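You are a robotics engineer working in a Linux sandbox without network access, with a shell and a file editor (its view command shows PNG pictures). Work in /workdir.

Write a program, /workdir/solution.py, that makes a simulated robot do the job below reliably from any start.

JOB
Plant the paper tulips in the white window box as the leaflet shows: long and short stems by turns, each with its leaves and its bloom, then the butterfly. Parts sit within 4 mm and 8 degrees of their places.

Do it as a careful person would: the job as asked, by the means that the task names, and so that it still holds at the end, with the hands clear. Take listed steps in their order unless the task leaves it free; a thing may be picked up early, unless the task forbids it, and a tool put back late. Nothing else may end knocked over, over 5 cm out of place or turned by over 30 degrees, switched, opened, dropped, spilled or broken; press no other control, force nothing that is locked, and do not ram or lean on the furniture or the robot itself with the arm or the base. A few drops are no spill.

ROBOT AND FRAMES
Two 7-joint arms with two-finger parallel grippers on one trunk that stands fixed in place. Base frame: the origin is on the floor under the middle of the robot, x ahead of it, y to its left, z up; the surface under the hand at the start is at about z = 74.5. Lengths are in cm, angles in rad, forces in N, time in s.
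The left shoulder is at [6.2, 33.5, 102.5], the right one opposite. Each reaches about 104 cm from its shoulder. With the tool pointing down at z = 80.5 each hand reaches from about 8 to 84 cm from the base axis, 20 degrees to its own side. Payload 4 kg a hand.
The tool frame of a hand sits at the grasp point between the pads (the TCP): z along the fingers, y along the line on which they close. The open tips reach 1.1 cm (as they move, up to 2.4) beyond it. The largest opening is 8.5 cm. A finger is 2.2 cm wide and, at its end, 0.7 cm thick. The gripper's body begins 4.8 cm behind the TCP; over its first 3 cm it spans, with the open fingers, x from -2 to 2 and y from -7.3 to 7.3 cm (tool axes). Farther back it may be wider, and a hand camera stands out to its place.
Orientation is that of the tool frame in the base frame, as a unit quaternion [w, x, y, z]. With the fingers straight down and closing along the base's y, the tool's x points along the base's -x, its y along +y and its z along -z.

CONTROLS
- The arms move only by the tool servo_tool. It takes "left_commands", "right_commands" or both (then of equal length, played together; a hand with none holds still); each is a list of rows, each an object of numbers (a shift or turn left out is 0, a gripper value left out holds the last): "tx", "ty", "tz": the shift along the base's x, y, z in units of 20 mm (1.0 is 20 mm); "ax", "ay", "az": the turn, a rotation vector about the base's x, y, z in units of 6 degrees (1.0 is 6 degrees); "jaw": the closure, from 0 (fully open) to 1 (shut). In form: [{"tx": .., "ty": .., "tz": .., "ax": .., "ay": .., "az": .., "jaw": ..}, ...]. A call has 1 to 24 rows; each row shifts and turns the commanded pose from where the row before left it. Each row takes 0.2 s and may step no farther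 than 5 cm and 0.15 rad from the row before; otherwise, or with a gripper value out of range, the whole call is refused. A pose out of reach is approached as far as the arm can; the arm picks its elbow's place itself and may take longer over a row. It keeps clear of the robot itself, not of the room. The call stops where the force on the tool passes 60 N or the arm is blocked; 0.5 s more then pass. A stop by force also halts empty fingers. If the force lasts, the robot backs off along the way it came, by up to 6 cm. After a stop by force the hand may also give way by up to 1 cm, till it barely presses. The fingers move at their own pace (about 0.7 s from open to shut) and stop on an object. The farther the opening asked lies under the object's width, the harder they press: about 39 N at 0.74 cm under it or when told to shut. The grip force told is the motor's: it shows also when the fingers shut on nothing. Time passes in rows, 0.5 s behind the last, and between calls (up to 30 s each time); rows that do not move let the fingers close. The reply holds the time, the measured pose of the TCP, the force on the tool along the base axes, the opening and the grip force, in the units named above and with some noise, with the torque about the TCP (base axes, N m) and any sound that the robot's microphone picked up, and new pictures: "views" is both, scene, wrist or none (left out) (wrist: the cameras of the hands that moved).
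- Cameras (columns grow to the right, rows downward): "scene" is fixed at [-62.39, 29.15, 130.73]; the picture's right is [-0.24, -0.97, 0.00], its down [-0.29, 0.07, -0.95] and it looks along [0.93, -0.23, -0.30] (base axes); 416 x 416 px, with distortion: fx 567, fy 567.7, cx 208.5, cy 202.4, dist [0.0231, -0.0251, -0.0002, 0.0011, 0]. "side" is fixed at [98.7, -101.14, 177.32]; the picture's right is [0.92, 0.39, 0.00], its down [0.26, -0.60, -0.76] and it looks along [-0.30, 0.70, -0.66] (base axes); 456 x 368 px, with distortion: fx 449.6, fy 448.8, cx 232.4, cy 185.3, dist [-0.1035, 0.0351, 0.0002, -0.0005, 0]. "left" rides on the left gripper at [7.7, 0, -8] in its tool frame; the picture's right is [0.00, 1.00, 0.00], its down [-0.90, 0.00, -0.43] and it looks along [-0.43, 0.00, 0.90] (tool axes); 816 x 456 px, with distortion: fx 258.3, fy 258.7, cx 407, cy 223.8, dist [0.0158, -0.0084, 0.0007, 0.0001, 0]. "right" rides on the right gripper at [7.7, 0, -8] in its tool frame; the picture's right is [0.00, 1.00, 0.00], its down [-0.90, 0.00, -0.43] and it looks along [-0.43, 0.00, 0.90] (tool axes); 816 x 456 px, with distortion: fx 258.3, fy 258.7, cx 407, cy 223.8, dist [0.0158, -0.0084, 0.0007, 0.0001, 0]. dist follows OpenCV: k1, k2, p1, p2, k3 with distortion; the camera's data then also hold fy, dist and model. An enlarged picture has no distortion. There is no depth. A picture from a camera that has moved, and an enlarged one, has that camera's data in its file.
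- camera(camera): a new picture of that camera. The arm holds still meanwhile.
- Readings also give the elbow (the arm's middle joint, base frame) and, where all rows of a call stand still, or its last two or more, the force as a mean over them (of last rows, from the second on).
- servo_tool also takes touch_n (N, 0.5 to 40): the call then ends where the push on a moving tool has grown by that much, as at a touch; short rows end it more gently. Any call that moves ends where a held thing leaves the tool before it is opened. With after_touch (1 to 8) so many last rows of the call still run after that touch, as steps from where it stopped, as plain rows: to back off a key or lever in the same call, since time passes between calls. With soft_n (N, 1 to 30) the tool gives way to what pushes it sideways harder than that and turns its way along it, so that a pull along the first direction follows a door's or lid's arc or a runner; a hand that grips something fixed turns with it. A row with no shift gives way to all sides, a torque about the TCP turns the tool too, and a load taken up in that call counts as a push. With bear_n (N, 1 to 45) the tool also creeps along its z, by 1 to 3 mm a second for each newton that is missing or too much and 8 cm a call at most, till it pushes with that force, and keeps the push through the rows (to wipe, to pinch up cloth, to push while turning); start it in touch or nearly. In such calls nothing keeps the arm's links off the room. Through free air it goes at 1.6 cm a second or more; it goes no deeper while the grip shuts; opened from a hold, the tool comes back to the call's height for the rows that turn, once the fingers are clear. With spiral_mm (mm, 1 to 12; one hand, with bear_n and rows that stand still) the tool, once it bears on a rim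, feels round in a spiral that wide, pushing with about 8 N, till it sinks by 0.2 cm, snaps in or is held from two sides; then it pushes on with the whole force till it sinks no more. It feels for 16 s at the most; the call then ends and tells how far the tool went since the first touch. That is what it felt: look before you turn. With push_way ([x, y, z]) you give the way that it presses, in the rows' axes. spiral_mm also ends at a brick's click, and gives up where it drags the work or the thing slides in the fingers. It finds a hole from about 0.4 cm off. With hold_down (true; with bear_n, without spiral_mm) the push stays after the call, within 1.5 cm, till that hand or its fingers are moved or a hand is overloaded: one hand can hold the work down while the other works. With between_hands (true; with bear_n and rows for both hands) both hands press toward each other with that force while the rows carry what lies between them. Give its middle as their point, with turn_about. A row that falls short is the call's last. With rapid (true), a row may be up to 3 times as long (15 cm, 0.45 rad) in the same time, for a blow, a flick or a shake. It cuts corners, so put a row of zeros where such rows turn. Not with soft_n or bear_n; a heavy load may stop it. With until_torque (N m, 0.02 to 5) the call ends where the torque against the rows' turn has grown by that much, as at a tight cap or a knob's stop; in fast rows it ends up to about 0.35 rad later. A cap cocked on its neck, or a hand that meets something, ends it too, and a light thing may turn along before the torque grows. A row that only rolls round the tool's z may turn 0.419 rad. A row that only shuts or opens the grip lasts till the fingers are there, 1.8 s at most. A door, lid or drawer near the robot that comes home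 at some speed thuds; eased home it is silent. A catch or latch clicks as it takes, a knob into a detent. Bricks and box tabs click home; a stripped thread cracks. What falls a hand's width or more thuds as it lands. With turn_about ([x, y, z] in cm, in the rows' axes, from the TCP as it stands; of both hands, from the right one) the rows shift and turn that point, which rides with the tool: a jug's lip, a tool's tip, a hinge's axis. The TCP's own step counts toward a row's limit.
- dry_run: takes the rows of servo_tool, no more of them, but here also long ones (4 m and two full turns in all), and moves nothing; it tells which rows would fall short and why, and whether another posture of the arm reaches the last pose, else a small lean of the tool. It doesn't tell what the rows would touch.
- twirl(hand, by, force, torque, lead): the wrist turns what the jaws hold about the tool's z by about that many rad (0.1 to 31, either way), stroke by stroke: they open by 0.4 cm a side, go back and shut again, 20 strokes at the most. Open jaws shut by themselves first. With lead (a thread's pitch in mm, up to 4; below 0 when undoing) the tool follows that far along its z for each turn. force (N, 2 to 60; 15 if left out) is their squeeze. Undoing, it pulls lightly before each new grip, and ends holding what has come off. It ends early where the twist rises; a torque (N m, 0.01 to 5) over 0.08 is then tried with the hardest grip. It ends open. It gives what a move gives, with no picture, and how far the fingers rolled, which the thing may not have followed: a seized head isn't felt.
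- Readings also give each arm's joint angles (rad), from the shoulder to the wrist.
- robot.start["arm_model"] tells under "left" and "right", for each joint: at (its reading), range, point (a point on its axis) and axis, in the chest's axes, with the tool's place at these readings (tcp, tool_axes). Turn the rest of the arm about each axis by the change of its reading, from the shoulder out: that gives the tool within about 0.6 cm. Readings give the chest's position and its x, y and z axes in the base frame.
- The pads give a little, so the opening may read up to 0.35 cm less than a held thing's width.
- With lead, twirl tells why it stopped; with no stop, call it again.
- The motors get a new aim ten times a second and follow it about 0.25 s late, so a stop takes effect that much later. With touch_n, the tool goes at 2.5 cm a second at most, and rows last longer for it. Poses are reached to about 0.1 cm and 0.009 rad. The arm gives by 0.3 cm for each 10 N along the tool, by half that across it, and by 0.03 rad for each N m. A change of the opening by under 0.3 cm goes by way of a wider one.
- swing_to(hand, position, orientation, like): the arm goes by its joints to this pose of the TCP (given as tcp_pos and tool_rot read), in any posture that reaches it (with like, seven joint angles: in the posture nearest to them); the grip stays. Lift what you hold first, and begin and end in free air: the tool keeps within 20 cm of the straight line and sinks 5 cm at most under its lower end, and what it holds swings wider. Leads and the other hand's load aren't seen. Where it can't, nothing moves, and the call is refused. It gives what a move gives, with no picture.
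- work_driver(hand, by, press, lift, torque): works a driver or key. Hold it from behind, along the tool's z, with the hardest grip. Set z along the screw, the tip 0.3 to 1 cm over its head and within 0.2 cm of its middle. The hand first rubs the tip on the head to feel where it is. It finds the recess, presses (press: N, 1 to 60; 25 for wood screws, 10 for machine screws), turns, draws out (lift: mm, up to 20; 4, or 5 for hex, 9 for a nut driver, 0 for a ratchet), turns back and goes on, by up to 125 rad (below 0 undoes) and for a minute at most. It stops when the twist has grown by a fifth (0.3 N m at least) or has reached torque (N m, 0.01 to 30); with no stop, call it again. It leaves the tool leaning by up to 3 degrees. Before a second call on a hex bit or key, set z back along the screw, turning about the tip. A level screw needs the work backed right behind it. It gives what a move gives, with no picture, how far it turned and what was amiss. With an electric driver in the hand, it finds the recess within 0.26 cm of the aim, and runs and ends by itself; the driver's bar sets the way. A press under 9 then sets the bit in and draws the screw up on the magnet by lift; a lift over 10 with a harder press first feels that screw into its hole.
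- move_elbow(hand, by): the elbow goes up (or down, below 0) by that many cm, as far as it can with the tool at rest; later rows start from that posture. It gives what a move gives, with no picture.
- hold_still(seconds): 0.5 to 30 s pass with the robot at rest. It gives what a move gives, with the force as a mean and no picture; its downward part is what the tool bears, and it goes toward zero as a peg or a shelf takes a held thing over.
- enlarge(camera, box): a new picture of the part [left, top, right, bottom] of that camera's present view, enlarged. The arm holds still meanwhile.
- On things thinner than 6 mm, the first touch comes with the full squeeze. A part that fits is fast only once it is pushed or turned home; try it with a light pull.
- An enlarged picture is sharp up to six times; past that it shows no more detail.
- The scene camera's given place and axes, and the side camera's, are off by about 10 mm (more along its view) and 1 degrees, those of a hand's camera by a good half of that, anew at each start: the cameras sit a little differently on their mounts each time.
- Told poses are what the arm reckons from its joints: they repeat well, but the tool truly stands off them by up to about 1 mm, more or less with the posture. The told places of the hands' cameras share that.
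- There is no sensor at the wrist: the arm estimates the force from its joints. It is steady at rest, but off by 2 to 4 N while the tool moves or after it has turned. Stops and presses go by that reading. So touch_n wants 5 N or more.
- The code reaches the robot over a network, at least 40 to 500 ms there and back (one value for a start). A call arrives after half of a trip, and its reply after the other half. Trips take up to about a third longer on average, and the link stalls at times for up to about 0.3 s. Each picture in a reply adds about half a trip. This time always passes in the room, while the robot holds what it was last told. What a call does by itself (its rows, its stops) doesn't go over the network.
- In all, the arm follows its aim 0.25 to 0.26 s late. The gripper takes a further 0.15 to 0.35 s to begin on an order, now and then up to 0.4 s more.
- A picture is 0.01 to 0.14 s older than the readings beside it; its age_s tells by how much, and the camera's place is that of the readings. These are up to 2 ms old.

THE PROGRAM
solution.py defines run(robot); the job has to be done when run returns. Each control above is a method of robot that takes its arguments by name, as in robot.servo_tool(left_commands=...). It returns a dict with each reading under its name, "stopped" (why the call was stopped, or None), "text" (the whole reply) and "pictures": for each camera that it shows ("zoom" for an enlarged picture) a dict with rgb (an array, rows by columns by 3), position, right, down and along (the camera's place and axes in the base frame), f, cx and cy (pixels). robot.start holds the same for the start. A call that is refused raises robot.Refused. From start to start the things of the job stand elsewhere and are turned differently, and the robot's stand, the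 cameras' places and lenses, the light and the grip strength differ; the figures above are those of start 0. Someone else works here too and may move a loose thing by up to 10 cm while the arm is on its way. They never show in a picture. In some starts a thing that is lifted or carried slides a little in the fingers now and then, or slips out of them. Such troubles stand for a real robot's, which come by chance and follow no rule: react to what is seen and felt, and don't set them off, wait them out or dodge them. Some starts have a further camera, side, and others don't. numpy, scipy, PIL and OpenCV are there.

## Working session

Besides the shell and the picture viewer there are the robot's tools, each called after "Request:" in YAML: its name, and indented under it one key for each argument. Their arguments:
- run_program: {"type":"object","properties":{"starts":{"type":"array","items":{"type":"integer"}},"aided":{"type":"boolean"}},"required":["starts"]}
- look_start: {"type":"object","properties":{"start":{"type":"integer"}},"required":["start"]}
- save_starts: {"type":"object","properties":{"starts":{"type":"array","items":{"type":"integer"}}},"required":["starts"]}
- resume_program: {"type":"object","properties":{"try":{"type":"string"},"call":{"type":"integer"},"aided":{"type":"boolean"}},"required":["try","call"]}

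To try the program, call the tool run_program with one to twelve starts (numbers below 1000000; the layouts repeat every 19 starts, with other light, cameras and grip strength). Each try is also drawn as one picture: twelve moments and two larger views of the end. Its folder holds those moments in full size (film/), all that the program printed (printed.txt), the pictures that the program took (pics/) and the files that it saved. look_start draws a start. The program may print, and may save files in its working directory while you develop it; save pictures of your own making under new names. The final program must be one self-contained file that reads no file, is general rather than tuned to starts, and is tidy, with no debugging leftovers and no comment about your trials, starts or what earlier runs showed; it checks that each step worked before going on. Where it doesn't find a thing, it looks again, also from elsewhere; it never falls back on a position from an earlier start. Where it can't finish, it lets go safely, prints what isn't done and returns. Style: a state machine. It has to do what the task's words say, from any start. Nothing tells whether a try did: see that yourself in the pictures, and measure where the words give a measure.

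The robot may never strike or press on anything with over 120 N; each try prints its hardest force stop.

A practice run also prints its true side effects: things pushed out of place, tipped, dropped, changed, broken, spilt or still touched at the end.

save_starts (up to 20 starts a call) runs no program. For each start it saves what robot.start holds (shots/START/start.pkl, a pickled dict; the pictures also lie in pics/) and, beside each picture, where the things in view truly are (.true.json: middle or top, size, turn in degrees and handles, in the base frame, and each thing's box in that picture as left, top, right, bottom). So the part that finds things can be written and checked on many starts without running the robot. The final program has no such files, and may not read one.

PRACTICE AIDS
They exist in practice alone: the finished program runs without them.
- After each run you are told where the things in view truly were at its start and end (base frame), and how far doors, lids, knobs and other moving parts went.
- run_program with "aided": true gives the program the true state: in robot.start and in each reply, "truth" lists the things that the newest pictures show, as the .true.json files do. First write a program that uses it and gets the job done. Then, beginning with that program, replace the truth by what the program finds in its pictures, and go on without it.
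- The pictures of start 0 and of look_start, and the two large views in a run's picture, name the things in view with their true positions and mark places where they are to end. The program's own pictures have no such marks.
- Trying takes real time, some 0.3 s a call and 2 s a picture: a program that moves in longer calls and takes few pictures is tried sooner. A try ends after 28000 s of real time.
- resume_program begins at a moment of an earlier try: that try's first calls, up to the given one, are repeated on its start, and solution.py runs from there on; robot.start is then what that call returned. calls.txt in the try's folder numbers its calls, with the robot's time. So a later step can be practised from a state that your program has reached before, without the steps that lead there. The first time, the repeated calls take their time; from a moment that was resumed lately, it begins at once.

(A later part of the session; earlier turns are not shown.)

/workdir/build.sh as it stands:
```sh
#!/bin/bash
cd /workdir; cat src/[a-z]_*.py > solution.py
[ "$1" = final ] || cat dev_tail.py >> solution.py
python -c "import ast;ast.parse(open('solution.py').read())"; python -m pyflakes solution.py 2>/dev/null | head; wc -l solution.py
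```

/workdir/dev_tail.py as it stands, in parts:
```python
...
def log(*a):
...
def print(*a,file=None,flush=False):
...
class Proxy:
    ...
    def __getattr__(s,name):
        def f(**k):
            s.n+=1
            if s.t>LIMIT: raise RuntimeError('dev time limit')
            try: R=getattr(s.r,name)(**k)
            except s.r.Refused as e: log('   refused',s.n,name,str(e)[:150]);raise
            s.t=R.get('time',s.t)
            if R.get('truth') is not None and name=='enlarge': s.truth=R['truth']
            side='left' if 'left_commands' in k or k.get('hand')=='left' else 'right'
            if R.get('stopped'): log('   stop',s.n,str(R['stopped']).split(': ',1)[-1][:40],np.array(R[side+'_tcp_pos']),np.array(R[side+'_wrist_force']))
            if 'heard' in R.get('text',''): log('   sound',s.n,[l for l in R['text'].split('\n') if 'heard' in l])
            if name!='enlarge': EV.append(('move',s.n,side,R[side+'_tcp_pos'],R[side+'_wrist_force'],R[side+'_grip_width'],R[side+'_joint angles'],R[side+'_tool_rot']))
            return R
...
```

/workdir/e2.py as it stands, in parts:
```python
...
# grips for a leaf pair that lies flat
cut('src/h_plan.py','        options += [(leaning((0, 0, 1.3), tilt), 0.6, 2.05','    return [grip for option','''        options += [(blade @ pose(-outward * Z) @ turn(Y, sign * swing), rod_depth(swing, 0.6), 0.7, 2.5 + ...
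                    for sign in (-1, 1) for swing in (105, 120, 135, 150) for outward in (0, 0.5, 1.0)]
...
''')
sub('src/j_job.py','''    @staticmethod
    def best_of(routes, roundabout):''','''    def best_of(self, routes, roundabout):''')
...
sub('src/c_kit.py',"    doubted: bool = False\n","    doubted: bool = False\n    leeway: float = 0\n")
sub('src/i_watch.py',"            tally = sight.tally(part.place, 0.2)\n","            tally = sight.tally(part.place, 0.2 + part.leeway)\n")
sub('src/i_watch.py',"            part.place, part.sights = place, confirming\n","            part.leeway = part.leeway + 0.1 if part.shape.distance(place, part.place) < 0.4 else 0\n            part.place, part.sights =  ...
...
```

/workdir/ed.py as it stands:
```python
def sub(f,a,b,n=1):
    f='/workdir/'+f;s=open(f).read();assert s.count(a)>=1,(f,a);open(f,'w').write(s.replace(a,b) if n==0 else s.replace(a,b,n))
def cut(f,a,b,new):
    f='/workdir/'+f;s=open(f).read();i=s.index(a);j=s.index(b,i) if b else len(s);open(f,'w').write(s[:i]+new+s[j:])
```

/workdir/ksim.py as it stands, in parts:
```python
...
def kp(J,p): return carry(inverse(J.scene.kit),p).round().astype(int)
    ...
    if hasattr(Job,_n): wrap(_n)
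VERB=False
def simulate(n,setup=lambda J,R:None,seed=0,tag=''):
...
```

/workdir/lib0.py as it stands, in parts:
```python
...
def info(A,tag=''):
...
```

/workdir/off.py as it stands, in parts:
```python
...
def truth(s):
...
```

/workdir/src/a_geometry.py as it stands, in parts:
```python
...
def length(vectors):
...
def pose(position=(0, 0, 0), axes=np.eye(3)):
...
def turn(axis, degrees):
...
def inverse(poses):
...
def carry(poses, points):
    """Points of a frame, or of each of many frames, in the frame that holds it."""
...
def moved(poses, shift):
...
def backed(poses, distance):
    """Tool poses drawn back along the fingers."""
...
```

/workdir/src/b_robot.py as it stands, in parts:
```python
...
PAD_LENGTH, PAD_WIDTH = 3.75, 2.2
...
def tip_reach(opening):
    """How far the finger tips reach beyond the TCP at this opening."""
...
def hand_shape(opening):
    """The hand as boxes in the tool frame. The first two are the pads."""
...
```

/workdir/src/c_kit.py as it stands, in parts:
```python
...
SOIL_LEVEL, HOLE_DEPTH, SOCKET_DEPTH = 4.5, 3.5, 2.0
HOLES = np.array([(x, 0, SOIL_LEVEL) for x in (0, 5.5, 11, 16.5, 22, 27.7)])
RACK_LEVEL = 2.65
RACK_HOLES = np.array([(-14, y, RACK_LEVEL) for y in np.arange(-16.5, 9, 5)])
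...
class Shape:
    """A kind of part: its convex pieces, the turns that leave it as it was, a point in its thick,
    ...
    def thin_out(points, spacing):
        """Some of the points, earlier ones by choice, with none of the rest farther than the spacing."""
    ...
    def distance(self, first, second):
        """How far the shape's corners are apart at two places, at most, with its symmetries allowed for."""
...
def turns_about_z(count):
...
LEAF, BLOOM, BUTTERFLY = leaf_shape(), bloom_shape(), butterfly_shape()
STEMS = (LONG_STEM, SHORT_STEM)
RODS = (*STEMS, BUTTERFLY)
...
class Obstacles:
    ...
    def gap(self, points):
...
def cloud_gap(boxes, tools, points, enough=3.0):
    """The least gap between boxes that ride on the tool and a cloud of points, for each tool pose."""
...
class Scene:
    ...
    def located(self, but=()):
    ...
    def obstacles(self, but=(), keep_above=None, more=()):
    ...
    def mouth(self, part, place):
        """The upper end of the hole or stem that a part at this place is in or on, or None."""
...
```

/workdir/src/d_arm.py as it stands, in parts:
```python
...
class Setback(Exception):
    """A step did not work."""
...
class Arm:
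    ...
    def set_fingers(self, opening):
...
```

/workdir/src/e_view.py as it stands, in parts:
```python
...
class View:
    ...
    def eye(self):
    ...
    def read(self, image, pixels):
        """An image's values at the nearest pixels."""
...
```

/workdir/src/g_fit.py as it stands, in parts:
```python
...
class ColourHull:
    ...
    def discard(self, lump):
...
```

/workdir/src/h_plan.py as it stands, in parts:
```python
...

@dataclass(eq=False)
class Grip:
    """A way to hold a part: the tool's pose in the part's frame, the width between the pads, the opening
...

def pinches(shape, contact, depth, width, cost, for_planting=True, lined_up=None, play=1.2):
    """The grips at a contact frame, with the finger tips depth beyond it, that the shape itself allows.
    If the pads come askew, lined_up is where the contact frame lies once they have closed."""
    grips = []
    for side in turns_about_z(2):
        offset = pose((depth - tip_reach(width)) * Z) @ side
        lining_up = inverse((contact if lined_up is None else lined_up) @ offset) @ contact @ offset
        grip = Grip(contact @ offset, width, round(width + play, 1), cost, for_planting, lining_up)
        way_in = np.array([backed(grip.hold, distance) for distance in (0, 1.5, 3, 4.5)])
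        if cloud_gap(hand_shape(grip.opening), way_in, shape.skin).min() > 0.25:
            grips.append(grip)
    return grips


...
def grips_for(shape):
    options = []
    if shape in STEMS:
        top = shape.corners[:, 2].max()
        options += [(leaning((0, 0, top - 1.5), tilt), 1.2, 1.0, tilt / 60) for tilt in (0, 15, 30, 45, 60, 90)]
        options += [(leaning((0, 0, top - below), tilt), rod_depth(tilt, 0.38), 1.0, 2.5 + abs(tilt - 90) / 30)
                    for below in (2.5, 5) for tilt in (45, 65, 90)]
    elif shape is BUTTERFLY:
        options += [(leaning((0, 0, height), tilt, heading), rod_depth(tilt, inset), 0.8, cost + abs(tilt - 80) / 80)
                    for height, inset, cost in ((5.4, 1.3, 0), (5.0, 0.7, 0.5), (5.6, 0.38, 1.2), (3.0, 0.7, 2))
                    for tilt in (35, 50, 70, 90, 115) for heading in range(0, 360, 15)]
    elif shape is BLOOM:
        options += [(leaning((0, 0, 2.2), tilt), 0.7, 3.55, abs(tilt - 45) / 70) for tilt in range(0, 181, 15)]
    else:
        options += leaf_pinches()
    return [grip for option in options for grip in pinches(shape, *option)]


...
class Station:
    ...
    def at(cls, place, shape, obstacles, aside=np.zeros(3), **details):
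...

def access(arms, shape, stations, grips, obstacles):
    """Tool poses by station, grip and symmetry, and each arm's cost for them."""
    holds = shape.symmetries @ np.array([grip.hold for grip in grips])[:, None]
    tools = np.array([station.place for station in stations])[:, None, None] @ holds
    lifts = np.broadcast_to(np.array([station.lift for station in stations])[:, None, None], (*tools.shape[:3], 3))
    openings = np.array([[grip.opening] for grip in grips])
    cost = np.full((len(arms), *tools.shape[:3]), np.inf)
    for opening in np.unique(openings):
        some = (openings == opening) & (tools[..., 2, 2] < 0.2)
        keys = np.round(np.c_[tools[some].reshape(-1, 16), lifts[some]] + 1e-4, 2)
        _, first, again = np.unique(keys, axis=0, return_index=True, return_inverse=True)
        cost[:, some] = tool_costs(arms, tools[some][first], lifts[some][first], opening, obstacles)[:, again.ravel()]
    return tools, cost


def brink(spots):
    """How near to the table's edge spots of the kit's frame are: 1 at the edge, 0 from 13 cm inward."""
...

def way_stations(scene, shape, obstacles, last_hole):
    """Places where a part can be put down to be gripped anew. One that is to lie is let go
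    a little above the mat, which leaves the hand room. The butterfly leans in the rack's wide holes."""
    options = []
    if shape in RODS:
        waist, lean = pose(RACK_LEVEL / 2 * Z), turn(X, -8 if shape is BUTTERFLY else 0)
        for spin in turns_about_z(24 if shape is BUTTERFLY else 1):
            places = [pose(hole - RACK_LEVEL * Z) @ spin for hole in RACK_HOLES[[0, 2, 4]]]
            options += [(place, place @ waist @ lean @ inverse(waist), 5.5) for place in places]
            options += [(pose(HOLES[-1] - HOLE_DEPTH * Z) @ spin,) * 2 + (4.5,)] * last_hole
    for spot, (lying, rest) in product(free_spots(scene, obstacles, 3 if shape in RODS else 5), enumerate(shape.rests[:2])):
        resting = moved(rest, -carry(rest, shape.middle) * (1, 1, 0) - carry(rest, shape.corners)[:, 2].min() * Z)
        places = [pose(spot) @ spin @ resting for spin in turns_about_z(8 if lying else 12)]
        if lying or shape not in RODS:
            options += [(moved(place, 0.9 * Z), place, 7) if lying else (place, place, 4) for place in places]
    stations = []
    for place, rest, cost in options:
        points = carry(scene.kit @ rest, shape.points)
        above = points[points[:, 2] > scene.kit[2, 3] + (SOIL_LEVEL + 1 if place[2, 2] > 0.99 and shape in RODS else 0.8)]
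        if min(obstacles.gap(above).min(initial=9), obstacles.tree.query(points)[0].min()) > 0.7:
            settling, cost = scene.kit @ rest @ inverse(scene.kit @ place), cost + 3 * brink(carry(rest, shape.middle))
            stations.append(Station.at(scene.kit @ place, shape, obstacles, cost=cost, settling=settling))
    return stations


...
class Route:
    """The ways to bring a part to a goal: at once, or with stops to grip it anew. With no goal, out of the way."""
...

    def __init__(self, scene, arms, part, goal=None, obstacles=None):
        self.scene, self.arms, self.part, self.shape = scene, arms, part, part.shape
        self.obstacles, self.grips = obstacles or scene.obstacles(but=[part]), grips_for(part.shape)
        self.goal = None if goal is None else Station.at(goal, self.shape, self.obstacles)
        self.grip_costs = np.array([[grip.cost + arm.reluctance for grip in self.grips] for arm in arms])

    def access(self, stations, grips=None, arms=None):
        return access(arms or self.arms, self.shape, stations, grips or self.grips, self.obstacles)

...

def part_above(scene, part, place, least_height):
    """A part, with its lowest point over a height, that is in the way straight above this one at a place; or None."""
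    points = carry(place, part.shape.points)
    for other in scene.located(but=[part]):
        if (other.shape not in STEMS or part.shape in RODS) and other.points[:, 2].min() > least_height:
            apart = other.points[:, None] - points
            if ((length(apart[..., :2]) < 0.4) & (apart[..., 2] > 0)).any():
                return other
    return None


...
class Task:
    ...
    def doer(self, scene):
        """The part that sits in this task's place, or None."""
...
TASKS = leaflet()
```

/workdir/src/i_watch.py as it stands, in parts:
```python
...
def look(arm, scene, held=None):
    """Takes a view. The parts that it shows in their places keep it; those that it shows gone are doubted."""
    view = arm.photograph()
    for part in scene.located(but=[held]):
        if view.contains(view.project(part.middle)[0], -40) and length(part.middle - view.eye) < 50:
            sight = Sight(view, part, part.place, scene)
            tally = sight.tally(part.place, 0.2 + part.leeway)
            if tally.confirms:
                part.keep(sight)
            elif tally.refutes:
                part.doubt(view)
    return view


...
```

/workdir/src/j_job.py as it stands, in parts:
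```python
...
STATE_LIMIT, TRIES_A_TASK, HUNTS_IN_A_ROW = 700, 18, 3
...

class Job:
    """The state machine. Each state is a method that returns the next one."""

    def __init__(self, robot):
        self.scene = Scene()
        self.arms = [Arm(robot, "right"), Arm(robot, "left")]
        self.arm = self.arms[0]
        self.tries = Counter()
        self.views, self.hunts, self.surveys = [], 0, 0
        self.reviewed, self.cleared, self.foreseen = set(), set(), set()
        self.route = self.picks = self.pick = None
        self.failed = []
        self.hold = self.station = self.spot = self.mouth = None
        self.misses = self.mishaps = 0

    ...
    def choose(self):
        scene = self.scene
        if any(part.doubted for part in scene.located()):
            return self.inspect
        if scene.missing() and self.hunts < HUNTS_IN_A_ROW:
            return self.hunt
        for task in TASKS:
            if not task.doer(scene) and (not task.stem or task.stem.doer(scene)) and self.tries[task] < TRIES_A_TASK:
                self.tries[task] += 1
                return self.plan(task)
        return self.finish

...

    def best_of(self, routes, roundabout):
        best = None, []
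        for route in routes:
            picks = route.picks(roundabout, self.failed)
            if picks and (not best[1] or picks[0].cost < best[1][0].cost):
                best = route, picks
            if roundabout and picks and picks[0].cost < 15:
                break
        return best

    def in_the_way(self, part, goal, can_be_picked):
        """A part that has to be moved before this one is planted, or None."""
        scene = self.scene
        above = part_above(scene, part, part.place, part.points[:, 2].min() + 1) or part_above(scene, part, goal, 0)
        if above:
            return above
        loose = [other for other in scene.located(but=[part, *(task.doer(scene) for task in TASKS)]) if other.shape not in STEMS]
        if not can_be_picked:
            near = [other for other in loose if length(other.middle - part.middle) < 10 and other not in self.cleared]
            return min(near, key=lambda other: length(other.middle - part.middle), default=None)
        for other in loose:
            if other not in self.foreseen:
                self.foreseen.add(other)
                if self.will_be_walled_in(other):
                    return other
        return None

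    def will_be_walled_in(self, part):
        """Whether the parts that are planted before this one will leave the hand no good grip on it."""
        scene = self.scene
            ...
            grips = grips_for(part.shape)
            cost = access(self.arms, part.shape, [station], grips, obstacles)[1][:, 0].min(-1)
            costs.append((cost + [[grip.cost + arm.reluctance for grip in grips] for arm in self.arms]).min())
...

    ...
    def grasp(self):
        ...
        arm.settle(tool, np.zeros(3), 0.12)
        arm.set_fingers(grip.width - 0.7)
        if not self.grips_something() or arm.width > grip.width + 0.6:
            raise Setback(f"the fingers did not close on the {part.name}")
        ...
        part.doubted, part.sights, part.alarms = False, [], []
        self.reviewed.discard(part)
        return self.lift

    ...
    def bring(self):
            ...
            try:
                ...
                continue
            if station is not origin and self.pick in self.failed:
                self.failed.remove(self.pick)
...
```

```bash
cd /workdir; cat > e.py <<'E'
from ed import *
cut('src/h_plan.py','def part_above','# -----','''def part_above(scene, part, place):
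    """A part that is on the same stem above this one at a place, or close over it; or None."""
    points = carry(place, part.shape.points)
    reach = 2.5 if scene.mouth(part, place) is None else 20
    for other in scene.located(but=[part]):
        if other.shape not in STEMS or scene.mouth(other, other.place) is None:
            apart = other.points[:, None] - points
            rises = apart[length(apart[..., :2]) < 0.4][:, 2]
            if len(rises) and np.median(rises) > 0 and rises.min() < reach:
                return other
    return None


''')
sub('src/i_watch.py','''    for part in scene.located(but=[held]):
        if view''','''    for part in scene.located(but=[held]) if arm.calibrated else ():
        if view''')
sub('src/j_job.py','''class Job:''','''class Once:
    """Lets something be done once to each part at each place."""

    def __init__(self):
        self.done = []

    def is_due(self, part):
        return not any(other is part and part.shape.distance(place, part.place) < 1 for other, place in self.done)

    def take(self, part):
        """Whether it is due; from now on it is not."""
        due = self.is_due(part)
        if due:
            self.done.append((part, part.place))
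        return due


class Job:''')
sub('src/j_job.py','''set(), set(), set()
        self.route = self.picks = self.pick = None''','''Once(), Once(), Once()
        self.route = self.picks = self.pick = self.being_freed = None''')
cut('src/j_job.py','        for task in TASKS:\n            if not task.doer','    def best_of','''        freed, self.being_freed = self.being_freed, None
        if freed in scene.located():
            self.route, self.picks = self.best_of([Route(scene, self.arms, freed)], roundabout=True)
            if self.picks:
                return self.take_arm
        for task in TASKS:
            if not task.doer(scene) and (not task.stem or task.stem.doer(scene)) and self.tries[task] < TRIES_A_TASK:
                self.tries[task] += 1
                return self.plan(task)
        return self.finish

    def plan(self, task):
        scene, goal = self.scene, self.scene.kit @ task.place
        planted = [other.doer(scene) for other in TASKS]
        spare = [part for part in scene.located(but=planted) if part.name == task.name]
        askew = [part for part in spare if length((part.place - goal)[:2, 3]) < 1.5]
        if self.review(askew):
            return self.inspect
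        routes = [Route(scene, self.arms, part, goal) for part in askew or spare]
        self.route, self.picks = self.best_of(routes, roundabout=False)
        if not self.picks or self.picks[0].cost > 6:
            self.route, self.picks = self.best_of(routes, roundabout=True)
        if not self.picks and self.review(askew or spare):
            return self.inspect
        wanted = (self.route or routes[0]).part if routes else None
        in_the_way = wanted and self.in_the_way(wanted, goal, planted)
        if in_the_way:
            route, picks = self.best_of([Route(scene, self.arms, in_the_way)], roundabout=True)
            if picks:
                self.being_freed = wanted if in_the_way in planted and in_the_way is part_above(scene, wanted, wanted.place) else None
                self.route, self.picks = route, picks
        if not self.picks:
            self.tries[task] = TRIES_A_TASK
            raise Setback(f"no way to fetch a {task.name}")
        return self.take_arm

    def review(self, parts):
        """Doubts those of the parts that have not had a second look where they are; True if there are any."""
        for part in parts:
            part.doubted = self.reviewed.take(part)
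        return any(part.doubted for part in parts)

''')
cut('src/j_job.py','    def in_the_way','    def will_be','''    def in_the_way(self, part, goal, planted):
        """A part that has to be moved before this one is planted, or None."""
        scene = self.scene
        above = part_above(scene, part, part.place) or part_above(scene, part, goal)
        if above:
            return above
        loose = [other for other in scene.located(but=[part, *planted]) if other.shape not in STEMS]
        if not self.picks:
            near = sorted(loose, key=lambda other: length(other.middle - part.middle))
            return next((other for other in near if length(other.middle - part.middle) < 10 and self.cleared.take(other)), None)
        return next((other for other in loose if self.foreseen.take(other) and self.will_be_walled_in(other)), None)

''')
sub('src/j_job.py','''        self.reviewed.discard(part)
''','''        self.reviewed.forget(part)
''')
cut('src/j_job.py','    def is_due','class Job','''    def take(self, part):
        """Whether it is due; from now on it is not."""
        due = not any(other is part and part.shape.distance(place, part.place) < 1 for other, place in self.done)
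        if due:
            self.done.append((part, part.place))
        return due

    def forget(self, part):
        self.done = [(other, place) for other, place in self.done if other is not part]


''')
sub('dev_tail.py',"            try: R=getattr(s.r,name)(**k)\n            except s.r.Refused as e: log(","            j0=JOB.arm.joints\n            try:\n                R=getattr(s.r,name)(**k)\n                if name=='swing_to': EV.append(('swing',s.n,k['hand'],j0,k['like'],True,JOB.hold,JOB.arm.width))\n            except s.r.Refused as e: name=='swing_to' and EV.append(('swing',s.n,k['hand'],j0,k['like'],False,JOB.hold,JOB.arm.width));log(")
E
python e.py; ./build.sh
cat > t47.py <<'E'
"""random drops in the stand-in"""
exec(open('ksim.py').read().split("if __name__")[0])
ALL=list(TASKS);tour=lambda arm,scene,points,count,earlier=():list(earlier)
def one(seed):
    rng=np.random.default_rng(seed);n=int(rng.integers(19));k=int(rng.choice([1,2,3,4,9,9,9,9,10,11,12,13,14,15,15]));info=[]
    def setup(J,R):
        S=J.scene;free=list(S.parts)
        for t in ALL[:k+1]:
            p=next(p for p in free if p.name==t.name);free.remove(p);R.truth[p]=S.kit@t.place
        for q in S.parts: q.place=R.truth[q]
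        O=S.obstacles(but=[p])
        while True:
            r=int(rng.integers(len(p.shape.rests)))
            if p.shape in RODS and r==0: continue
            rest=turn(Z,rng.uniform(0,360))@p.shape.rests[r]
            rest=moved(rest,-carry(rest,p.shape.middle)*(1,1,0)-carry(rest,p.shape.corners)[:,2].min()*Z)
            xy=rng.normal((14,0),(16,9));z=4.6 if abs(xy[1])<3.3 and -3.3<xy[0]<30.5 else 0.25 if xy[1]>11 else 0
            if not(-22<xy[0]<48 and -21<xy[1]<14): continue
            P=S.kit@moved(rest,(*xy,z));pts=carry(P,p.shape.points)
            if O.solids.gap(pts).min()>-.05 and O.tree.query(pts)[0].min()>.25: break
        R.truth[p]=P;TASKS[:]=ALL[:k+1];info.append('%s k%d rest%d at %s ax %s'%(p.name,k,r,kp(J,carry(P,p.shape.middle)),(S.kit[:3,:3].T@P[:3,2]).round(1)))
        for q in S.parts: J.foreseen.take(q) if q is not p else 0
    TASKS[:]=ALL
    ok,h,o=simulate(n,setup,seed,'d%d'%seed)
    print(h.split('swings')[0]+h.split('swings')[1].split('carry')[0][2:],info[0],'cpu'+h.split('cpu')[1],flush=True)
    if not ok or VERB: print('\n'.join(o))
if __name__=='__main__':
    for seed in (range(*map(int,sys.argv[1].split(':'))) if ':' in sys.argv[1] else map(int,sys.argv[1:])): one(seed)
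E
export OMP_NUM_THREADS=1; (timeout 570 python t47.py 0:30 > tmp/b1.txt 2>&1 &  timeout 570 python t47.py 30:60 > tmp/b2.txt 2>&1; wait); cat tmp/b1.txt tmp/b2.txt | cut -c1-190
```

```text
2411 solution.py
OK  L16d0 picks 1 t 56  gap (1.09, 'release', 'purple bloom')  purple bloom k11 rest0 at [35  9  2] ax [0. 0. 1.] cpu 1 
OK  L8d1 picks 1 t 53  gap (0.78, 'push_home', 'leaf pair')  leaf pair k9 rest2 at [-7  8  2] ax [-0.9 -0.3  0.3] cpu 1 
BAD L15d2 picks 2 t 58  gap (1.06, 'grasp', 'pink bloom')  short stem k4 rest1 at [21 -9  0] ax [ 0.8 -0.6  0. ] cpu 29 
  pick leaf pair[ 25 -15   3] r c5.4 w2.5 t42 a7 CLEAR
    -> [  3 -11   0] up1.0 t41 a-3
  pick pink bloom[25 -8  2] r c5.4 w3.5 t45 a80 CLEAR
    -> [28 -9  0] up1.0 t44 a26
Traceback (most recent call last):
  File "<string>", line 118, in simulate
  File "<string>", line 1912, in run
  File "<string>", line 103, in g
  File "<string>", line 1987, in choose
  File "<string>", line 2004, in plan
ValueError: max() iterable argument is empty
OK  L15d3 picks 1 t 54  gap (0.48, 'grasp', 'long stem')  long stem k2 rest1 at [ 3 -9  0] ax [-0.9  0.4  0. ] cpu 1 
BAD L13d4 picks 0 t 13  gap (3.0, 'finish', None)  butterfly k15 rest3 at [ 22 -13   1] ax [ 0.9 -0.4  0. ] cpu 1 
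choose: no way to fetch a butterfly
Not done: butterfly at hole 6
OK  L12d5 picks 2 t 80  gap (0.52, 'release', 'orange bloom')  orange bloom k14 rest2 at [ 5 -7  3] ax [ 0.  0. -1.] cpu 5 
BAD L8d6 picks 1 t 32  gap (0.5, 'lift', 'orange bloom')  yellow bloom k10 rest1 at [ 17 -10   2] ax [ 0.6 -0.8  0. ] cpu 5 
  pick orange bloom[ 13 -10   2] r c6.3 w3.5 t30 a48 CLEAR
    -> [35 -8  0] up1.0 t30 a26
Traceback (most recent call last):
  File "<string>", line 118, in simulate
  File "<string>", line 1912, in run
  File "<string>", line 103, in g
  File "<string>", line 1987, in choose
  File "<string>", line 2004, in plan
ValueError: max() iterable argument is empty
BAD L17d7 picks 34 t 993  gap (0.66, 'lift', 'leaf pair')  purple bloom k11 rest0 at [22  3  7] ax [0. 0. 1.] cpu 380 
  pick leaf pair[22  0  7] r c5.5 w2.5 t42 a90 CLEAR
    -> [-8 -2  0] up1.0 t41 a86
  pick leaf pair[22  0  7] r c5.5 w2.5 t42 a90 CLEAR
    -> [-8 -2  0] up1.0 t41 a86
  pick leaf pair[22  0  7] r c5.4 w2.5 t42 a89 CLEAR
    -> [-8 -2  0] up1.0 t41 a86
  pick leaf pair[22  0  7] r c5.5 w2.5 t42 a90 CLEAR
    -> [-8 -2  0] up1.0 t41 a86
  pick leaf pair[22  0  7] r c5.5 w2.5 t41 a89 CLEAR
    -> [-8 -2  0] up1.0 t42 a86
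  pick leaf pair[22  0  7] r c5.5 w2.5 t42 a89 CLEAR
    -> [-8 -2  0] up1.0 t42 a86
  pick leaf pair[22  0  7] r c5.4 w2.5 t42 a90 CLEAR
    -> [-8 -2  0] up1.0 t42 a86
  pick leaf pair[22  0  7] r c5.5 w2.5 t42 a90 CLEAR
    -> [-8 -2  0] up1.0 t42 a86
  pick leaf pair[22  0  7] r c5.5 w2.5 t42 a90 CLEAR
    -> [-8 -2  0] up1.0 t41 a86
  pick leaf pair[22  0  7] r c5.5 w2.5 t43 a89 CLEAR
    -> [-8 -2  0] up1.0 t41 a86
  pick leaf pair[22  0  7] r c5.5 w2.5 t42 a90 CLEAR
    -> [-8 -2  0] up1.0 t41 a86
  pick leaf pair[22  0  7] r c5.5 w2.5 t41 a89 CLEAR
    -> [-8 -2  0] up1.0 t41 a86
Not done: purple bloom at hole 4
OK  L13d8 picks 1 t 49  gap (0.79, 'push_home', 'leaf pair')  leaf pair k9 rest0 at [  8 -21   3] ax [0. 0. 1.] cpu 0 
OK  L8d9 picks 3 t 137 0 gap (0.39, 'grasp', 'butterfly')  butterfly k15 rest1 at [27  3  5] ax [-0.3  0.9  0.1] cpu 35 
BAD L14d10 picks 0 t 13  gap (3.0, 'finish', None)  butterfly k15 rest3 at [-21 -11   1] ax [ 1.  -0.3  0. ] cpu 29 
choose: no way to fetch a butterfly
Not done: butterfly at hole 6
BAD L2d11 picks 0 t 12  gap (3.0, 'finish', None)  long stem k2 rest1 at [12  6  0] ax [-1.  -0.1  0. ] cpu 0 
choose: no way to fetch a long stem
Not done: long stem at hole 5
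OK  L11d12 picks 2 t 77  gap (1.6, 'grasp', 'short stem')  short stem k4 rest1 at [12 -2  5] ax [0.3 1.  0. ] cpu 5 
BAD L17d13 picks 0 t 11  gap (3.0, 'finish', None)  orange bloom k14 rest2 at [43  0  3] ax [ 0.  0. -1.] cpu 0 
choose: no way to fetch a orange bloom
Not done: orange bloom at hole 5
OK  L2d14 picks 2 t 73  gap (1.08, 'grasp', 'orange bloom')  orange bloom k14 rest2 at [ 19 -19   3] ax [ 0.  0. -1.] cpu 5 
BAD L17d15 picks 0 t 11  gap (3.0, 'finish', None)  red bloom k12 rest2 at [22  7  3] ax [ 0.  0. -1.] cpu 0 
OK  L2d30 picks 1 t 56  gap (0.48, 'grasp', 'short stem')  short stem k4 rest1 at [36  1  0] ax [-0.5  0.9  0. ] cpu 1 
BAD L10d31 picks 0 t 13  gap (3.0, 'finish', None)  butterfly k15 rest2 at [33 -5  1] ax [-0.8 -0.5  0. ] cpu 1 
choose: no way to fetch a butterfly
Not done: butterfly at hole 6
OK  L16d32 picks 1 t 48  gap (1.85, 'bring', 'short stem')  short stem k3 rest1 at [41  4  0] ax [ 1.  -0.2  0. ] cpu 1 
OK  L16d33 picks 1 t 47  gap (0.45, 'bring', 'leaf pair')  leaf pair k9 rest0 at [-9  2  3] ax [0. 0. 1.] cpu 1 
OK  L1d34 picks 1 t 47  gap (2.93, 'bring', 'long stem')  long stem k1 rest1 at [ 33 -15   0] ax [ 0.9 -0.4  0. ] cpu 2 
OK  L1d35 picks 3 t 111  gap (0.7, 'grasp', 'leaf pair')  leaf pair k9 rest1 at [-9 -1  1] ax [1.  0.1 0.1] cpu 47 
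OK  L7d36 picks 1 t 49  gap (1.85, 'bring', 'short stem')  short stem k3 rest1 at [39 -4  0] ax [-0.8  0.6  0. ] cpu 1 
BAD L3d37 picks 0 t 13  gap (3.0, 'finish', None)  red bloom k12 rest1 at [25  9  2] ax [0.9 0.4 0. ] cpu 0 
choose: no way to fetch a red bloom
Not done: red bloom at hole 1
OK  L4d38 picks 1 t 47  gap (0.76, 'push_home', 'leaf pair')  leaf pair k9 rest0 at [  6 -17   3] ax [0. 0. 1.] cpu 0 
OK  L18d39 picks 1 t 51  gap (0.74, 'push_home', 'leaf pair')  leaf pair k9 rest0 at [  0 -11   3] ax [0. 0. 1.] cpu 0 
OK  L10d40 picks 1 t 42  gap (1.19, 'grasp', 'red bloom')  red bloom k12 rest0 at [26 -9  2] ax [0. 0. 1.] cpu 0 
BAD L12d41 picks 0 t 13  gap (3.0, 'finish', None)  butterfly k15 rest3 at [ 16 -11   1] ax [ 0.6 -0.8  0. ] cpu 0 
choose: no way to fetch a butterfly
Not done: butterfly at hole 6
OK  L1d42 picks 1 t 49  gap (1.12, 'release', 'pink bloom')  pink bloom k13 rest1 at [ 29 -18   2] ax [ 0.6 -0.8  0. ] cpu 0 
BAD L9d43 picks 0 t 15  gap (3.0, 'finish', None)  purple bloom k11 rest1 at [ -1 -18   2] ax [1.  0.2 0. ] cpu 0 
choose: no way to fetch a purple bloom
Not done: purple bloom at hole 4
OK  L12d44 picks 1 t 42  gap (0.48, 'grasp', 'long stem')  long stem k2 rest1 at [37 -1  0] ax [-0.2  1.   0. ] cpu 0 
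BAD L17d45 picks 0 t 11  gap (3.0, 'finish', None)  yellow bloom k10 rest2 at [28 -1  7] ax [ 0.  0. -1.] cpu 0 
choose: no way to fetch a yellow bloom
Not done: yellow bloom at hole 2
BAD L9d46 picks 0 t 15  gap (3.0, 'finish', None)  butterfly k15 rest2 at [ -5 -13   1] ax [-0.7 -0.7  0. ] cpu 0 
choose: no way to fetch a butterfly
Not done: butterfly at hole 6
OK  L1d47 picks 2 t 75  gap (0.05, 'grasp', 'pink bloom')  pink bloom k13 rest1 at [36  6  2] ax [0.3 0.9 0. ] cpu 5 
OK  L2d48 picks 2 t 82  gap (0.47, 'grasp', 'leaf pair')  leaf pair k9 rest1 at [37  1  1] ax [-1.  -0.1  0.1] cpu 23 
OK  L0d49 picks 1 t 53  gap (0.35, 'grasp', 'leaf pair')  leaf pair k9 rest2 at [-10   1   2] ax [ 0.3 -0.9  0.3] cpu 0 
BAD L14d50 picks 0 t 13  gap (3.0, 'finish', None)  pink bloom k13 rest2 at [23  7  3] ax [ 0.  0. -1.] cpu 8 
choose: no way to fetch a pink bloom
Not done: pink bloom at hole 3
BAD L7d51 picks 0 t 14  gap (3.0, 'finish', None)  butterfly k15 rest3 at [34 -3  1] ax [ 0. -1.  0.] cpu 0 
choose: no way to fetch a butterfly
Not done: butterfly at hole 6
BAD L18d52 picks 0 t 12  gap (3.0, 'finish', None)  purple bloom k11 rest0 at [9 9 2] ax [0. 0. 1.] cpu 0 
choose: no way to fetch a purple bloom
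Not done: purple bloom at hole 4
OK  L14d53 picks 1 t 44  gap (2.7, 'bring', 'long stem')  long stem k1 rest1 at [35 11  1] ax [-0.5 -0.9  0. ] cpu 1 
OK  L5d54 picks 1 t 49  gap (0.48, 'grasp', 'short stem')  short stem k4 rest1 at [-2 -9  0] ax [-0.5  0.9  0. ] cpu 0 
OK  L18d55 picks 2 t 67  gap (1.2, 'push_home', 'orange bloom')  orange bloom k14 rest2 at [ 37 -11   3] ax [ 0.  0. -1.] cpu 6 
OK  L6d56 picks 2 t 84  gap (0.44, 'lift', 'red bloom')  red bloom k12 rest2 at [23 -6  3] ax [ 0.  0. -1.] cpu 5 
OK  L1d57 picks 2 t 84  gap (0.45, 'release', 'red bloom')  red bloom k12 rest2 at [35  1  3] ax [ 0.  0. -1.] cpu 6 
BAD L9d58 picks 1 t 35  gap (0.3, 'grasp', 'yellow bloom')  leaf pair k9 rest1 at [-8 -7  1] ax [-0.   1.   0.1] cpu 24 
  pick yellow bloom[-5 -9  2] r c7.0 w3.5 t45 a125 CLEAR
    -> [25 -9  0] up1.0 t44 a116
Traceback (most recent call last):
  File "<string>", line 118, in simulate
  File "<string>", line 1912, in run
  File "<string>", line 103, in g
  File "<string>", line 1987, in choose
  File "<string>", line 2004, in plan
ValueError: max() iterable argument is empty
OK  L14d59 picks 2 t 73  gap (-0.25, 'grasp', 'yellow bloom')  yellow bloom k10 rest2 at [14 -8  3] ax [ 0.  0. -1.] cpu 5 
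```

```bash
cd /workdir; cat > e.py <<'E'
from ed import *
cut('src/h_plan.py','def part_above','# -----','''class Rescue(Route):
    """The ways to take a part that no proper grip can reach, and to lay it down in the open as it lay."""

    def __init__(self, scene, arms, part):
        super().__init__(scene, arms, part, grips=makeshift_grips(part))
        self.symmetries, self.rest = np.eye(4)[None], pose(axes=part.place[:3, :3])

    @cached_property
    def detours(self):
        stations = clear_stations(self.scene, self.shape, self.obstacles, mat_places(self.scene, self.shape, self.obstacles, self.rest))
        return stations, np.array([station.cost for station in stations]), np.zeros(self.grip_costs.shape)


def part_above(scene, part, place):
    """A part that is in the way of lifting this one from a place, or of lowering it there; or None."""
    points, guided = carry(place, part.shape.points), scene.mouth(part, place) is not None
    for other in scene.located(but=[part]):
        if scene.mouth(other, other.place) is None or guided and other.shape not in RODS:
            apart = other.points[:, None] - points
            rises = apart[length(apart[..., :2]) < 0.4][:, 2]
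            if (rises > 0).any() and (guided or np.median(rises) > 0 and rises.min() < 2.5):
                return other
    return None


''')
cut('src/h_plan.py','def way_stations','@dataclass(eq=False)\nclass Pick','''def rack_places(shape, last_hole):
    """Places for a rod in the rack, or in the box's last hole: where it is let go, where it settles, and the cost.
    The butterfly leans in the rack's wide holes."""
    waist, lean = pose(RACK_LEVEL / 2 * Z), turn(X, -8 if shape is BUTTERFLY else 0)
    for spin in turns_about_z(24 if shape is BUTTERFLY else 1):
        for place in (pose(hole - RACK_LEVEL * Z) @ spin for hole in RACK_HOLES[[0, 2, 4]]):
            yield place, place @ waist @ lean @ inverse(waist), 5.5
        if last_hole:
            place = pose(HOLES[-1] - HOLE_DEPTH * Z) @ spin
            yield place, place, 4.5


def mat_places(scene, shape, obstacles, rest):
    """The like on the mat, for a part that rests this way up. One that is to lie is let go a little
    above the mat, which leaves the hand room."""
    resting = moved(rest, -carry(rest, shape.middle) * (1, 1, 0) - carry(rest, shape.corners)[:, 2].min() * Z)
    upright = rest[2, 2] > 0.999
    for spot, spin in product(free_spots(scene, obstacles, 3 if shape in RODS else 5), turns_about_z(12 if upright else 8)):
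        place = pose(spot) @ spin @ resting
        yield (place, place, 4) if upright else (moved(place, 0.9 * Z), place, 7)


def clear_stations(scene, shape, obstacles, places):
    """Stations at those of the places where the part has room."""
    stations = []
    for place, rest, cost in places:
        points = carry(scene.kit @ rest, shape.points)
        above = points[points[:, 2] > scene.kit[2, 3] + (SOIL_LEVEL + 1 if place[2, 2] > 0.99 and shape in RODS else 0.8)]
        if min(obstacles.gap(above).min(initial=9), obstacles.tree.query(points)[0].min()) > 0.7:
            settling, cost = scene.kit @ rest @ inverse(scene.kit @ place), cost + 3 * brink(carry(rest, shape.middle))
            stations.append(Station.at(scene.kit @ place, shape, obstacles, cost=cost, settling=settling))
    return stations


def way_stations(scene, shape, obstacles, last_hole):
    """Places where a part can be put down, upright or lying, to be gripped anew."""
    upright = rack_places(shape, last_hole) if shape in RODS else mat_places(scene, shape, obstacles, shape.rests[0])
    return clear_stations(scene, shape, obstacles, chain(upright, mat_places(scene, shape, obstacles, shape.rests[1])))


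''')
sub('src/h_plan.py','''goal=None, obstacles=None):
        self.scene, self.arms, self.part, self.shape = scene, arms, part, part.shape
        self.obstacles, self.grips = obstacles or scene.obstacles(but=[part]), grips_for(part.shape)''','''goal=None, grips=None):
        self.scene, self.arms, self.part, self.shape, self.symmetries = scene, arms, part, part.shape, part.shape.symmetries
        self.obstacles, self.grips = scene.obstacles(but=[part]), grips or grips_for(part.shape)''')
sub('src/h_plan.py','access(arms or self.arms, self.shape, stations','access(arms or self.arms, self.symmetries, stations')
sub('src/h_plan.py','def access(arms, shape, stations','def access(arms, symmetries, stations')
sub('src/h_plan.py','holds = shape.symmetries @','holds = symmetries @')
sub('src/j_job.py','access(self.arms, part.shape, [station]','access(self.arms, part.shape.symmetries, [station]')
sub('src/h_plan.py','(5.6, 0.38, 1.2), (3.0, 0.7, 2))','(5.6, 0.38, 1.2), (3.0, 0.7, 2), (5.2, 0.22, 3))')
sub('src/h_plan.py','''@dataclass(eq=False)
class Station:''','''def makeshift_grips(part):
    """Grips from above, of any kind, whose pads close on opposite points of the part as it lies."""
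    leans = [np.eye(4)] + [spin @ turn(Y, tilt) @ inverse(spin) for tilt in (12, 25, 40, 55, 70) for spin in turns_about_z(12)]
    turns = inverse(pose(axes=part.place[:3, :3])) @ np.array([lean @ spin @ turn(X, 180) for lean in leans for spin in turns_about_z(12)])
    skin, grips = part.shape.skin, []
    for target, depth in product(Shape.thin_out(np.vstack([part.shape.core, part.shape.points]), 2.2), (0.25, 0.9)):
        if target is not part.shape.core:
            target = skin[length(skin - target) < 1.3].mean(0)
        tips = moved(turns, target + depth * turns[:, :3, 2])
        x, y, z = np.moveaxis(carry(inverse(tips), skin), -1, 0)
        under = (np.abs(x) < PAD_WIDTH / 2) & (z < 0) & (z > -PAD_LENGTH)
        rows, low, high = np.arange(len(tips)), np.where(under, y, 9).argmin(1), np.where(under, y, -9).argmax(1)
        width, middle = y[rows, high] - y[rows, low], (y[rows, high] + y[rows, low]) / 2
        skew = np.hypot(x[rows, high] - x[rows, low], z[rows, high] - z[rows, low]) / (width + 0.5)
        inner = np.where(under & (z < -0.25), y, np.nan)
        taper = width - (np.fmax.reduce(inner, 1) - np.fmin.reduce(inner, 1))
        for i in np.flatnonzero((width > 0.4) & (width < 6.5) & (skew < 0.8) & (taper < 0.15)):
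            opening = np.ceil(width[i] / 0.7 + 1) * 0.7
            hold = tips[i] @ pose((0, middle[i], -tip_reach(width[i])))
            grips.append(Grip(hold, width[i], round(opening, 1), 5 + 3 * skew[i] + length(target - part.shape.middle) / 3, False))
    return [grip for grip in grips if can_straddle(grip, part.shape.points)]


@dataclass(eq=False)
class Station:''')
sub('src/h_plan.py','''        way_in = np.array([backed(grip.hold, distance) for distance in (0, 1.5, 3, 4.5)])
        if cloud_gap(hand_shape(grip.opening), way_in, shape.skin).min() > 0.25:
            grips.append(grip)
    return grips
''','''        grips += [grip] * can_straddle(grip, shape.skin)
    return grips
''')
sub('src/h_plan.py','def pinches(','''def can_straddle(grip, points):
    """Whether the open hand comes to a grip without meeting the part, given by points."""
    way_in = np.array([backed(grip.hold, distance) for distance in (0, 1.5, 3, 4.5)])
    return bool(cloud_gap(hand_shape(grip.opening), way_in, points).min() > 0.25)


def pinches(''')
sub('src/h_plan.py','''        if target is not part.shape.core:
            target = skin''','''        target = skin''')
sub('src/h_plan.py','''        target = skin[length(skin - target) < 1.3].mean(0)''','''        target = skin[length(skin - target) < length(skin - target).min() + 1.3].mean(0)''')
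sub('src/h_plan.py','self.rest = np.eye(4)[None], pose(axes=part.place[:3, :3])','self.rest = np.eye(4)[None], pose(axes=(inverse(scene.kit) @ part.place)[:3, :3])')
# job
cut('src/j_job.py','        freed, self.being_freed','        for task in TASKS:\n            if not task.doer','')
sub('src/j_job.py',' = self.being_freed = None',' = None')
cut('src/j_job.py','        wanted = (self.route','    def review','''        wanted = (self.route or routes[0]).part if routes else None
        in_the_way = wanted and self.in_the_way(wanted, goal, planted)
        for route in self.last_resorts(in_the_way, [] if self.picks else askew or spare):
            picks = route.picks(True, self.failed)
            if picks:
                self.route, self.picks = route, picks
                break
        if not self.picks:
            self.tries[task] = TRIES_A_TASK
            raise Setback(f"no way to fetch a {task.name}")
        return self.take_arm

    def last_resorts(self, in_the_way, out_of_reach):
        """Routes that move a part which is in the way, or that rescue one which no proper grip reaches."""
        if in_the_way:
            yield Route(self.scene, self.arms, in_the_way)
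        for part in out_of_reach + [in_the_way] * bool(in_the_way):
            yield Rescue(self.scene, self.arms, part)

''')
sub('src/j_job.py','''        arm.set_fingers(grip.width - 0.7)
''','''        arm.set_fingers(0 if isinstance(self.route, Rescue) else grip.width - 0.7)
''')
sub('t47.py',"        for q in S.parts: J.foreseen.take(q) if q is not p else 0\n","        J.will_be_walled_in=lambda p:False\n")
E
python e.py; ./build.sh
export OMP_NUM_THREADS=1; (timeout 570 python t47.py 2 4 6 7 10 11 13 15 16 17 18 19 20 > tmp/b1.txt 2>&1 &  timeout 570 python t47.py 31 37 41 43 45 46 50 51 52 58 21 22 23 > tmp/b2.txt 2>&1; wait); cat tmp/b1.txt tmp/b2.txt | grep -v "^Not done\|^choose: no way" | cut -c1-170
```

```text
2466 solution.py
OK  L15d2 picks 4 t 147  gap (0.48, 'grasp', 'short stem')  short stem k4 rest1 at [21 -9  0] ax [ 0.8 -0.6  0. ] cpu 37 
OK  L13d4 picks 3 t 106  gap (0.07, 'bring', 'butterfly')  butterfly k15 rest3 at [ 22 -13   1] ax [ 0.9 -0.4  0. ] cpu 37 
OK  L8d6 picks 2 t 75  gap (0.5, 'lift', 'orange bloom')  yellow bloom k10 rest1 at [ 17 -10   2] ax [ 0.6 -0.8  0. ] cpu 8 
OK  L17d7 picks 4 t 144  gap (0.06, 'grasp', 'purple bloom')  purple bloom k11 rest0 at [22  3  7] ax [0. 0. 1.] cpu 23 
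OK  L14d10 picks 2 t 97  gap (0.31, 'grasp', 'butterfly')  butterfly k15 rest3 at [-21 -11   1] ax [ 1.  -0.3  0. ] cpu 27 
BAD L2d11 picks 0 t 12  gap (3.0, 'finish', None)  long stem k2 rest1 at [12  6  0] ax [-1.  -0.1  0. ] cpu 1 
OK  L17d13 picks 3 t 102  gap (1.12, 'push_home', 'orange bloom')  orange bloom k14 rest2 at [43  0  3] ax [ 0.  0. -1.] cpu 12 
OK  L17d15 picks 3 t 134 2 gap (0.62, 'grasp', 'red bloom')  red bloom k12 rest2 at [22  7  3] ax [ 0.  0. -1.] cpu 15 
OK  L10d16 picks 3 t 99  gap (0.59, 'lift', 'red bloom')  yellow bloom k10 rest1 at [23 -3  6] ax [1.  0.2 0. ] cpu 15 
OK  L14d17 picks 1 t 42  gap (1.26, 'push_home', 'orange bloom')  orange bloom k14 rest0 at [ -6 -17   2] ax [0. 0. 1.] cpu 0 
OK  L16d18 picks 1 t 53  gap (0.71, 'grasp', 'leaf pair')  leaf pair k9 rest2 at [-1 10  2] ax [-0.9 -0.1  0.3] cpu 1 
OK  L10d31 picks 3 t 123  gap (0.29, 'grasp', 'butterfly')  butterfly k15 rest2 at [33 -5  1] ax [-0.8 -0.5  0. ] cpu 89 
OK  L3d37 picks 2 t 69  gap (0.95, 'push_home', 'red bloom')  red bloom k12 rest1 at [25  9  2] ax [0.9 0.4 0. ] cpu 7 
OK  L12d41 picks 2 t 83  gap (0.31, 'grasp', 'butterfly')  butterfly k15 rest3 at [ 16 -11   1] ax [ 0.6 -0.8  0. ] cpu 29 
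OK  L9d43 picks 2 t 73  gap (1.23, 'push_home', 'purple bloom')  purple bloom k11 rest1 at [ -1 -18   2] ax [1.  0.2 0. ] cpu 9 
OK  L17d45 picks 3 t 118 0 gap (0.62, 'grasp', 'yellow bloom')  yellow bloom k10 rest2 at [28 -1  7] ax [ 0.  0. -1.] cpu 15 {'refused': 5}
OK  L9d46 picks 1 t 52  gap (0.32, 'grasp', 'butterfly')  butterfly k15 rest2 at [ -5 -13   1] ax [-0.7 -0.7  0. ] cpu 1 
OK  L14d50 picks 3 t 101  gap (1.15, 'grasp', 'pink bloom')  pink bloom k13 rest2 at [23  7  3] ax [ 0.  0. -1.] cpu 26 
OK  L7d51 picks 4 t 143  gap (0.36, 'grasp', 'butterfly')  butterfly k15 rest3 at [34 -3  1] ax [ 0. -1.  0.] cpu 38 
OK  L18d52 picks 2 t 63  gap (1.14, 'grasp', 'purple bloom')  purple bloom k11 rest0 at [9 9 2] ax [0. 0. 1.] cpu 6 
OK  L9d58 picks 4 t 131  gap (0.3, 'grasp', 'yellow bloom')  leaf pair k9 rest1 at [-8 -7  1] ax [-0.   1.   0.1] cpu 55 
OK  L5d21 picks 1 t 49  gap (1.14, 'release', 'pink bloom')  pink bloom k13 rest1 at [41  0  2] ax [-0.2 -1.   0. ] cpu 1 
OK  L14d22 picks 2 t 88  gap (0.76, 'push_home', 'leaf pair')  leaf pair k9 rest2 at [ 17 -12   2] ax [-0.4  0.9  0.3] cpu 24 
OK  L0d23 picks 2 t 82  gap (0.79, 'grasp', 'red bloom')  red bloom k12 rest2 at [38 -5  3] ax [ 0.  0. -1.] cpu 7 
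```

```bash
cd /workdir; export OMP_NUM_THREADS=1; cat > t48.py <<'E'
import faulthandler;faulthandler.dump_traceback_later(100,exit=True)
exec(open('t47.py').read().split("if __name__")[0])
_c=Job.plan
def plan(J,t):
    t0=time.time();r=_c(J,t);print('plan',t.name,r.__name__,J.route and (type(J.route).__name__,J.part.name,kp(J,J.part.middle),len(J.route.grips)),'%.0f'%(time.time()-t0),file=sys.stderr);return r
Job.plan=plan
one(int(sys.argv[1]))
E
python t48.py 19 2>&1 | head -24
```

```text
Traceback (most recent call last):
  File "/workdir/t48.py", line 2, in <module>
    exec(open('t47.py').read().split("if __name__")[0])
    ~~~~^^^^^^^^^^^^^^^^^^^^^^^^^^^^^^^^^^^^^^^^^^^^^^^
  File "<string>", line 2
    exec(open('ksim.py').read().split("
                                      ^
SyntaxError: unterminated string literal (detected at line 2)
```

```bash
cd /workdir; export OMP_NUM_THREADS=1; sed -i "s/exec(open('t47.py').read().split(\"if __name__\")\[0\])/exec(open('t47.py').read().rsplit('if __name__',1)[0])/" t48.py; python t48.py 19 2>&1 | head -24
```

```text
plan leaf pair take_arm ('Route', 'leaf pair', array([-7,  3,  1]), 212) 21
plan leaf pair take_arm ('Route', 'leaf pair', array([36,  3,  3]), 212) 0
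plan leaf pair take_arm ('Route', 'leaf pair', array([36,  3,  3]), 212) 0
plan leaf pair take_arm ('Route', 'leaf pair', array([36,  3,  3]), 212) 0
plan leaf pair take_arm ('Route', 'leaf pair', array([36,  4,  3]), 212) 0
Timeout (0:01:40)!
Thread 0x00007f2b5cbfd780 (most recent call first):
  File "<string>", line 503 in cloud_gap
  File "<string>", line 482 in hand_gap
  File "<string>", line 1555 in tool_costs
  File "<string>", line 1575 in access
  File "<string>", line 1664 in access
  File "<string>", line 1684 in detours
  File "<string>", line 1720 in drops
  File "<string>", line 2231 in bring
  File "<string>", line 103 in g
  File "<string>", line 1965 in run
  File "<string>", line 118 in simulate
  File "<string>", line 24 in one
  File "/workdir/t48.py", line 7 in <module>
```

```bash
cd /workdir; export OMP_NUM_THREADS=1; python - <<'E'
from ed import *
sub('src/j_job.py','if station is not origin and self.pick in self.failed:','if station is self.route.goal and self.pick in self.failed:')
E
sed -i 's/^VERB=False/VERB=bool(__import__("os").environ.get("V"))/' ksim.py; V=1 timeout 280 python t47.py 19 2>&1 | head -24 &
(timeout 570 python t47.py 60:85 > tmp/b2.txt 2>&1; ) & sleep 100; (timeout 470 python t47.py 85:110 > tmp/b1.txt 2>&1); wait;  cat tmp/b1.txt tmp/b2.txt | grep -v "^Not done\|^choose: no way" | grep -v "^OK.*picks [123] " | cut -c1-170; cat tmp/b[12].txt | grep -c ^OK
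```

```text
OK  L11d19 picks 3 t 126 1 gap (0.79, 'push_home', 'leaf pair')  leaf pair k9 rest1 at [-7  3  1] ax [-0.9 -0.3  0.1] cpu 49 
  pick leaf pair[-7  3  1] r c7.9 w0.7 t9 a51
    -> [36  3  0] up1.0 t76 a140
  pick leaf pair[36  3  3] r c0.9 w2.5 t29 a-122
  NOWAY0 bring
    -> [36  4  0] up1.0 t29 a-123
  pick leaf pair[36  3  3] r c1.6 w2.5 t15 a57
BAD L9d88 picks 0 t 15  gap (3.0, 'finish', None)  short stem k4 rest1 at [21  8  0] ax [ 1.  -0.2  0. ] cpu 2 
OK  L13d91 picks 5 t 169  gap (0.26, 'set_down', 'leaf pair')  leaf pair k9 rest2 at [ 9 -2  6] ax [-0.3  0.9  0.3] cpu 19 
OK  L8d61 picks 4 t 157  gap (0.31, 'bring', 'leaf pair')  leaf pair k9 rest1 at [5 7 1] ax [1.  0.2 0.1] cpu 58 
OK  L9d64 picks 5 t 149  gap (-0.44, 'grasp', 'butterfly')  butterfly k15 rest3 at [18 -8  1] ax [-1.  -0.2  0. ] cpu 34 
49
```

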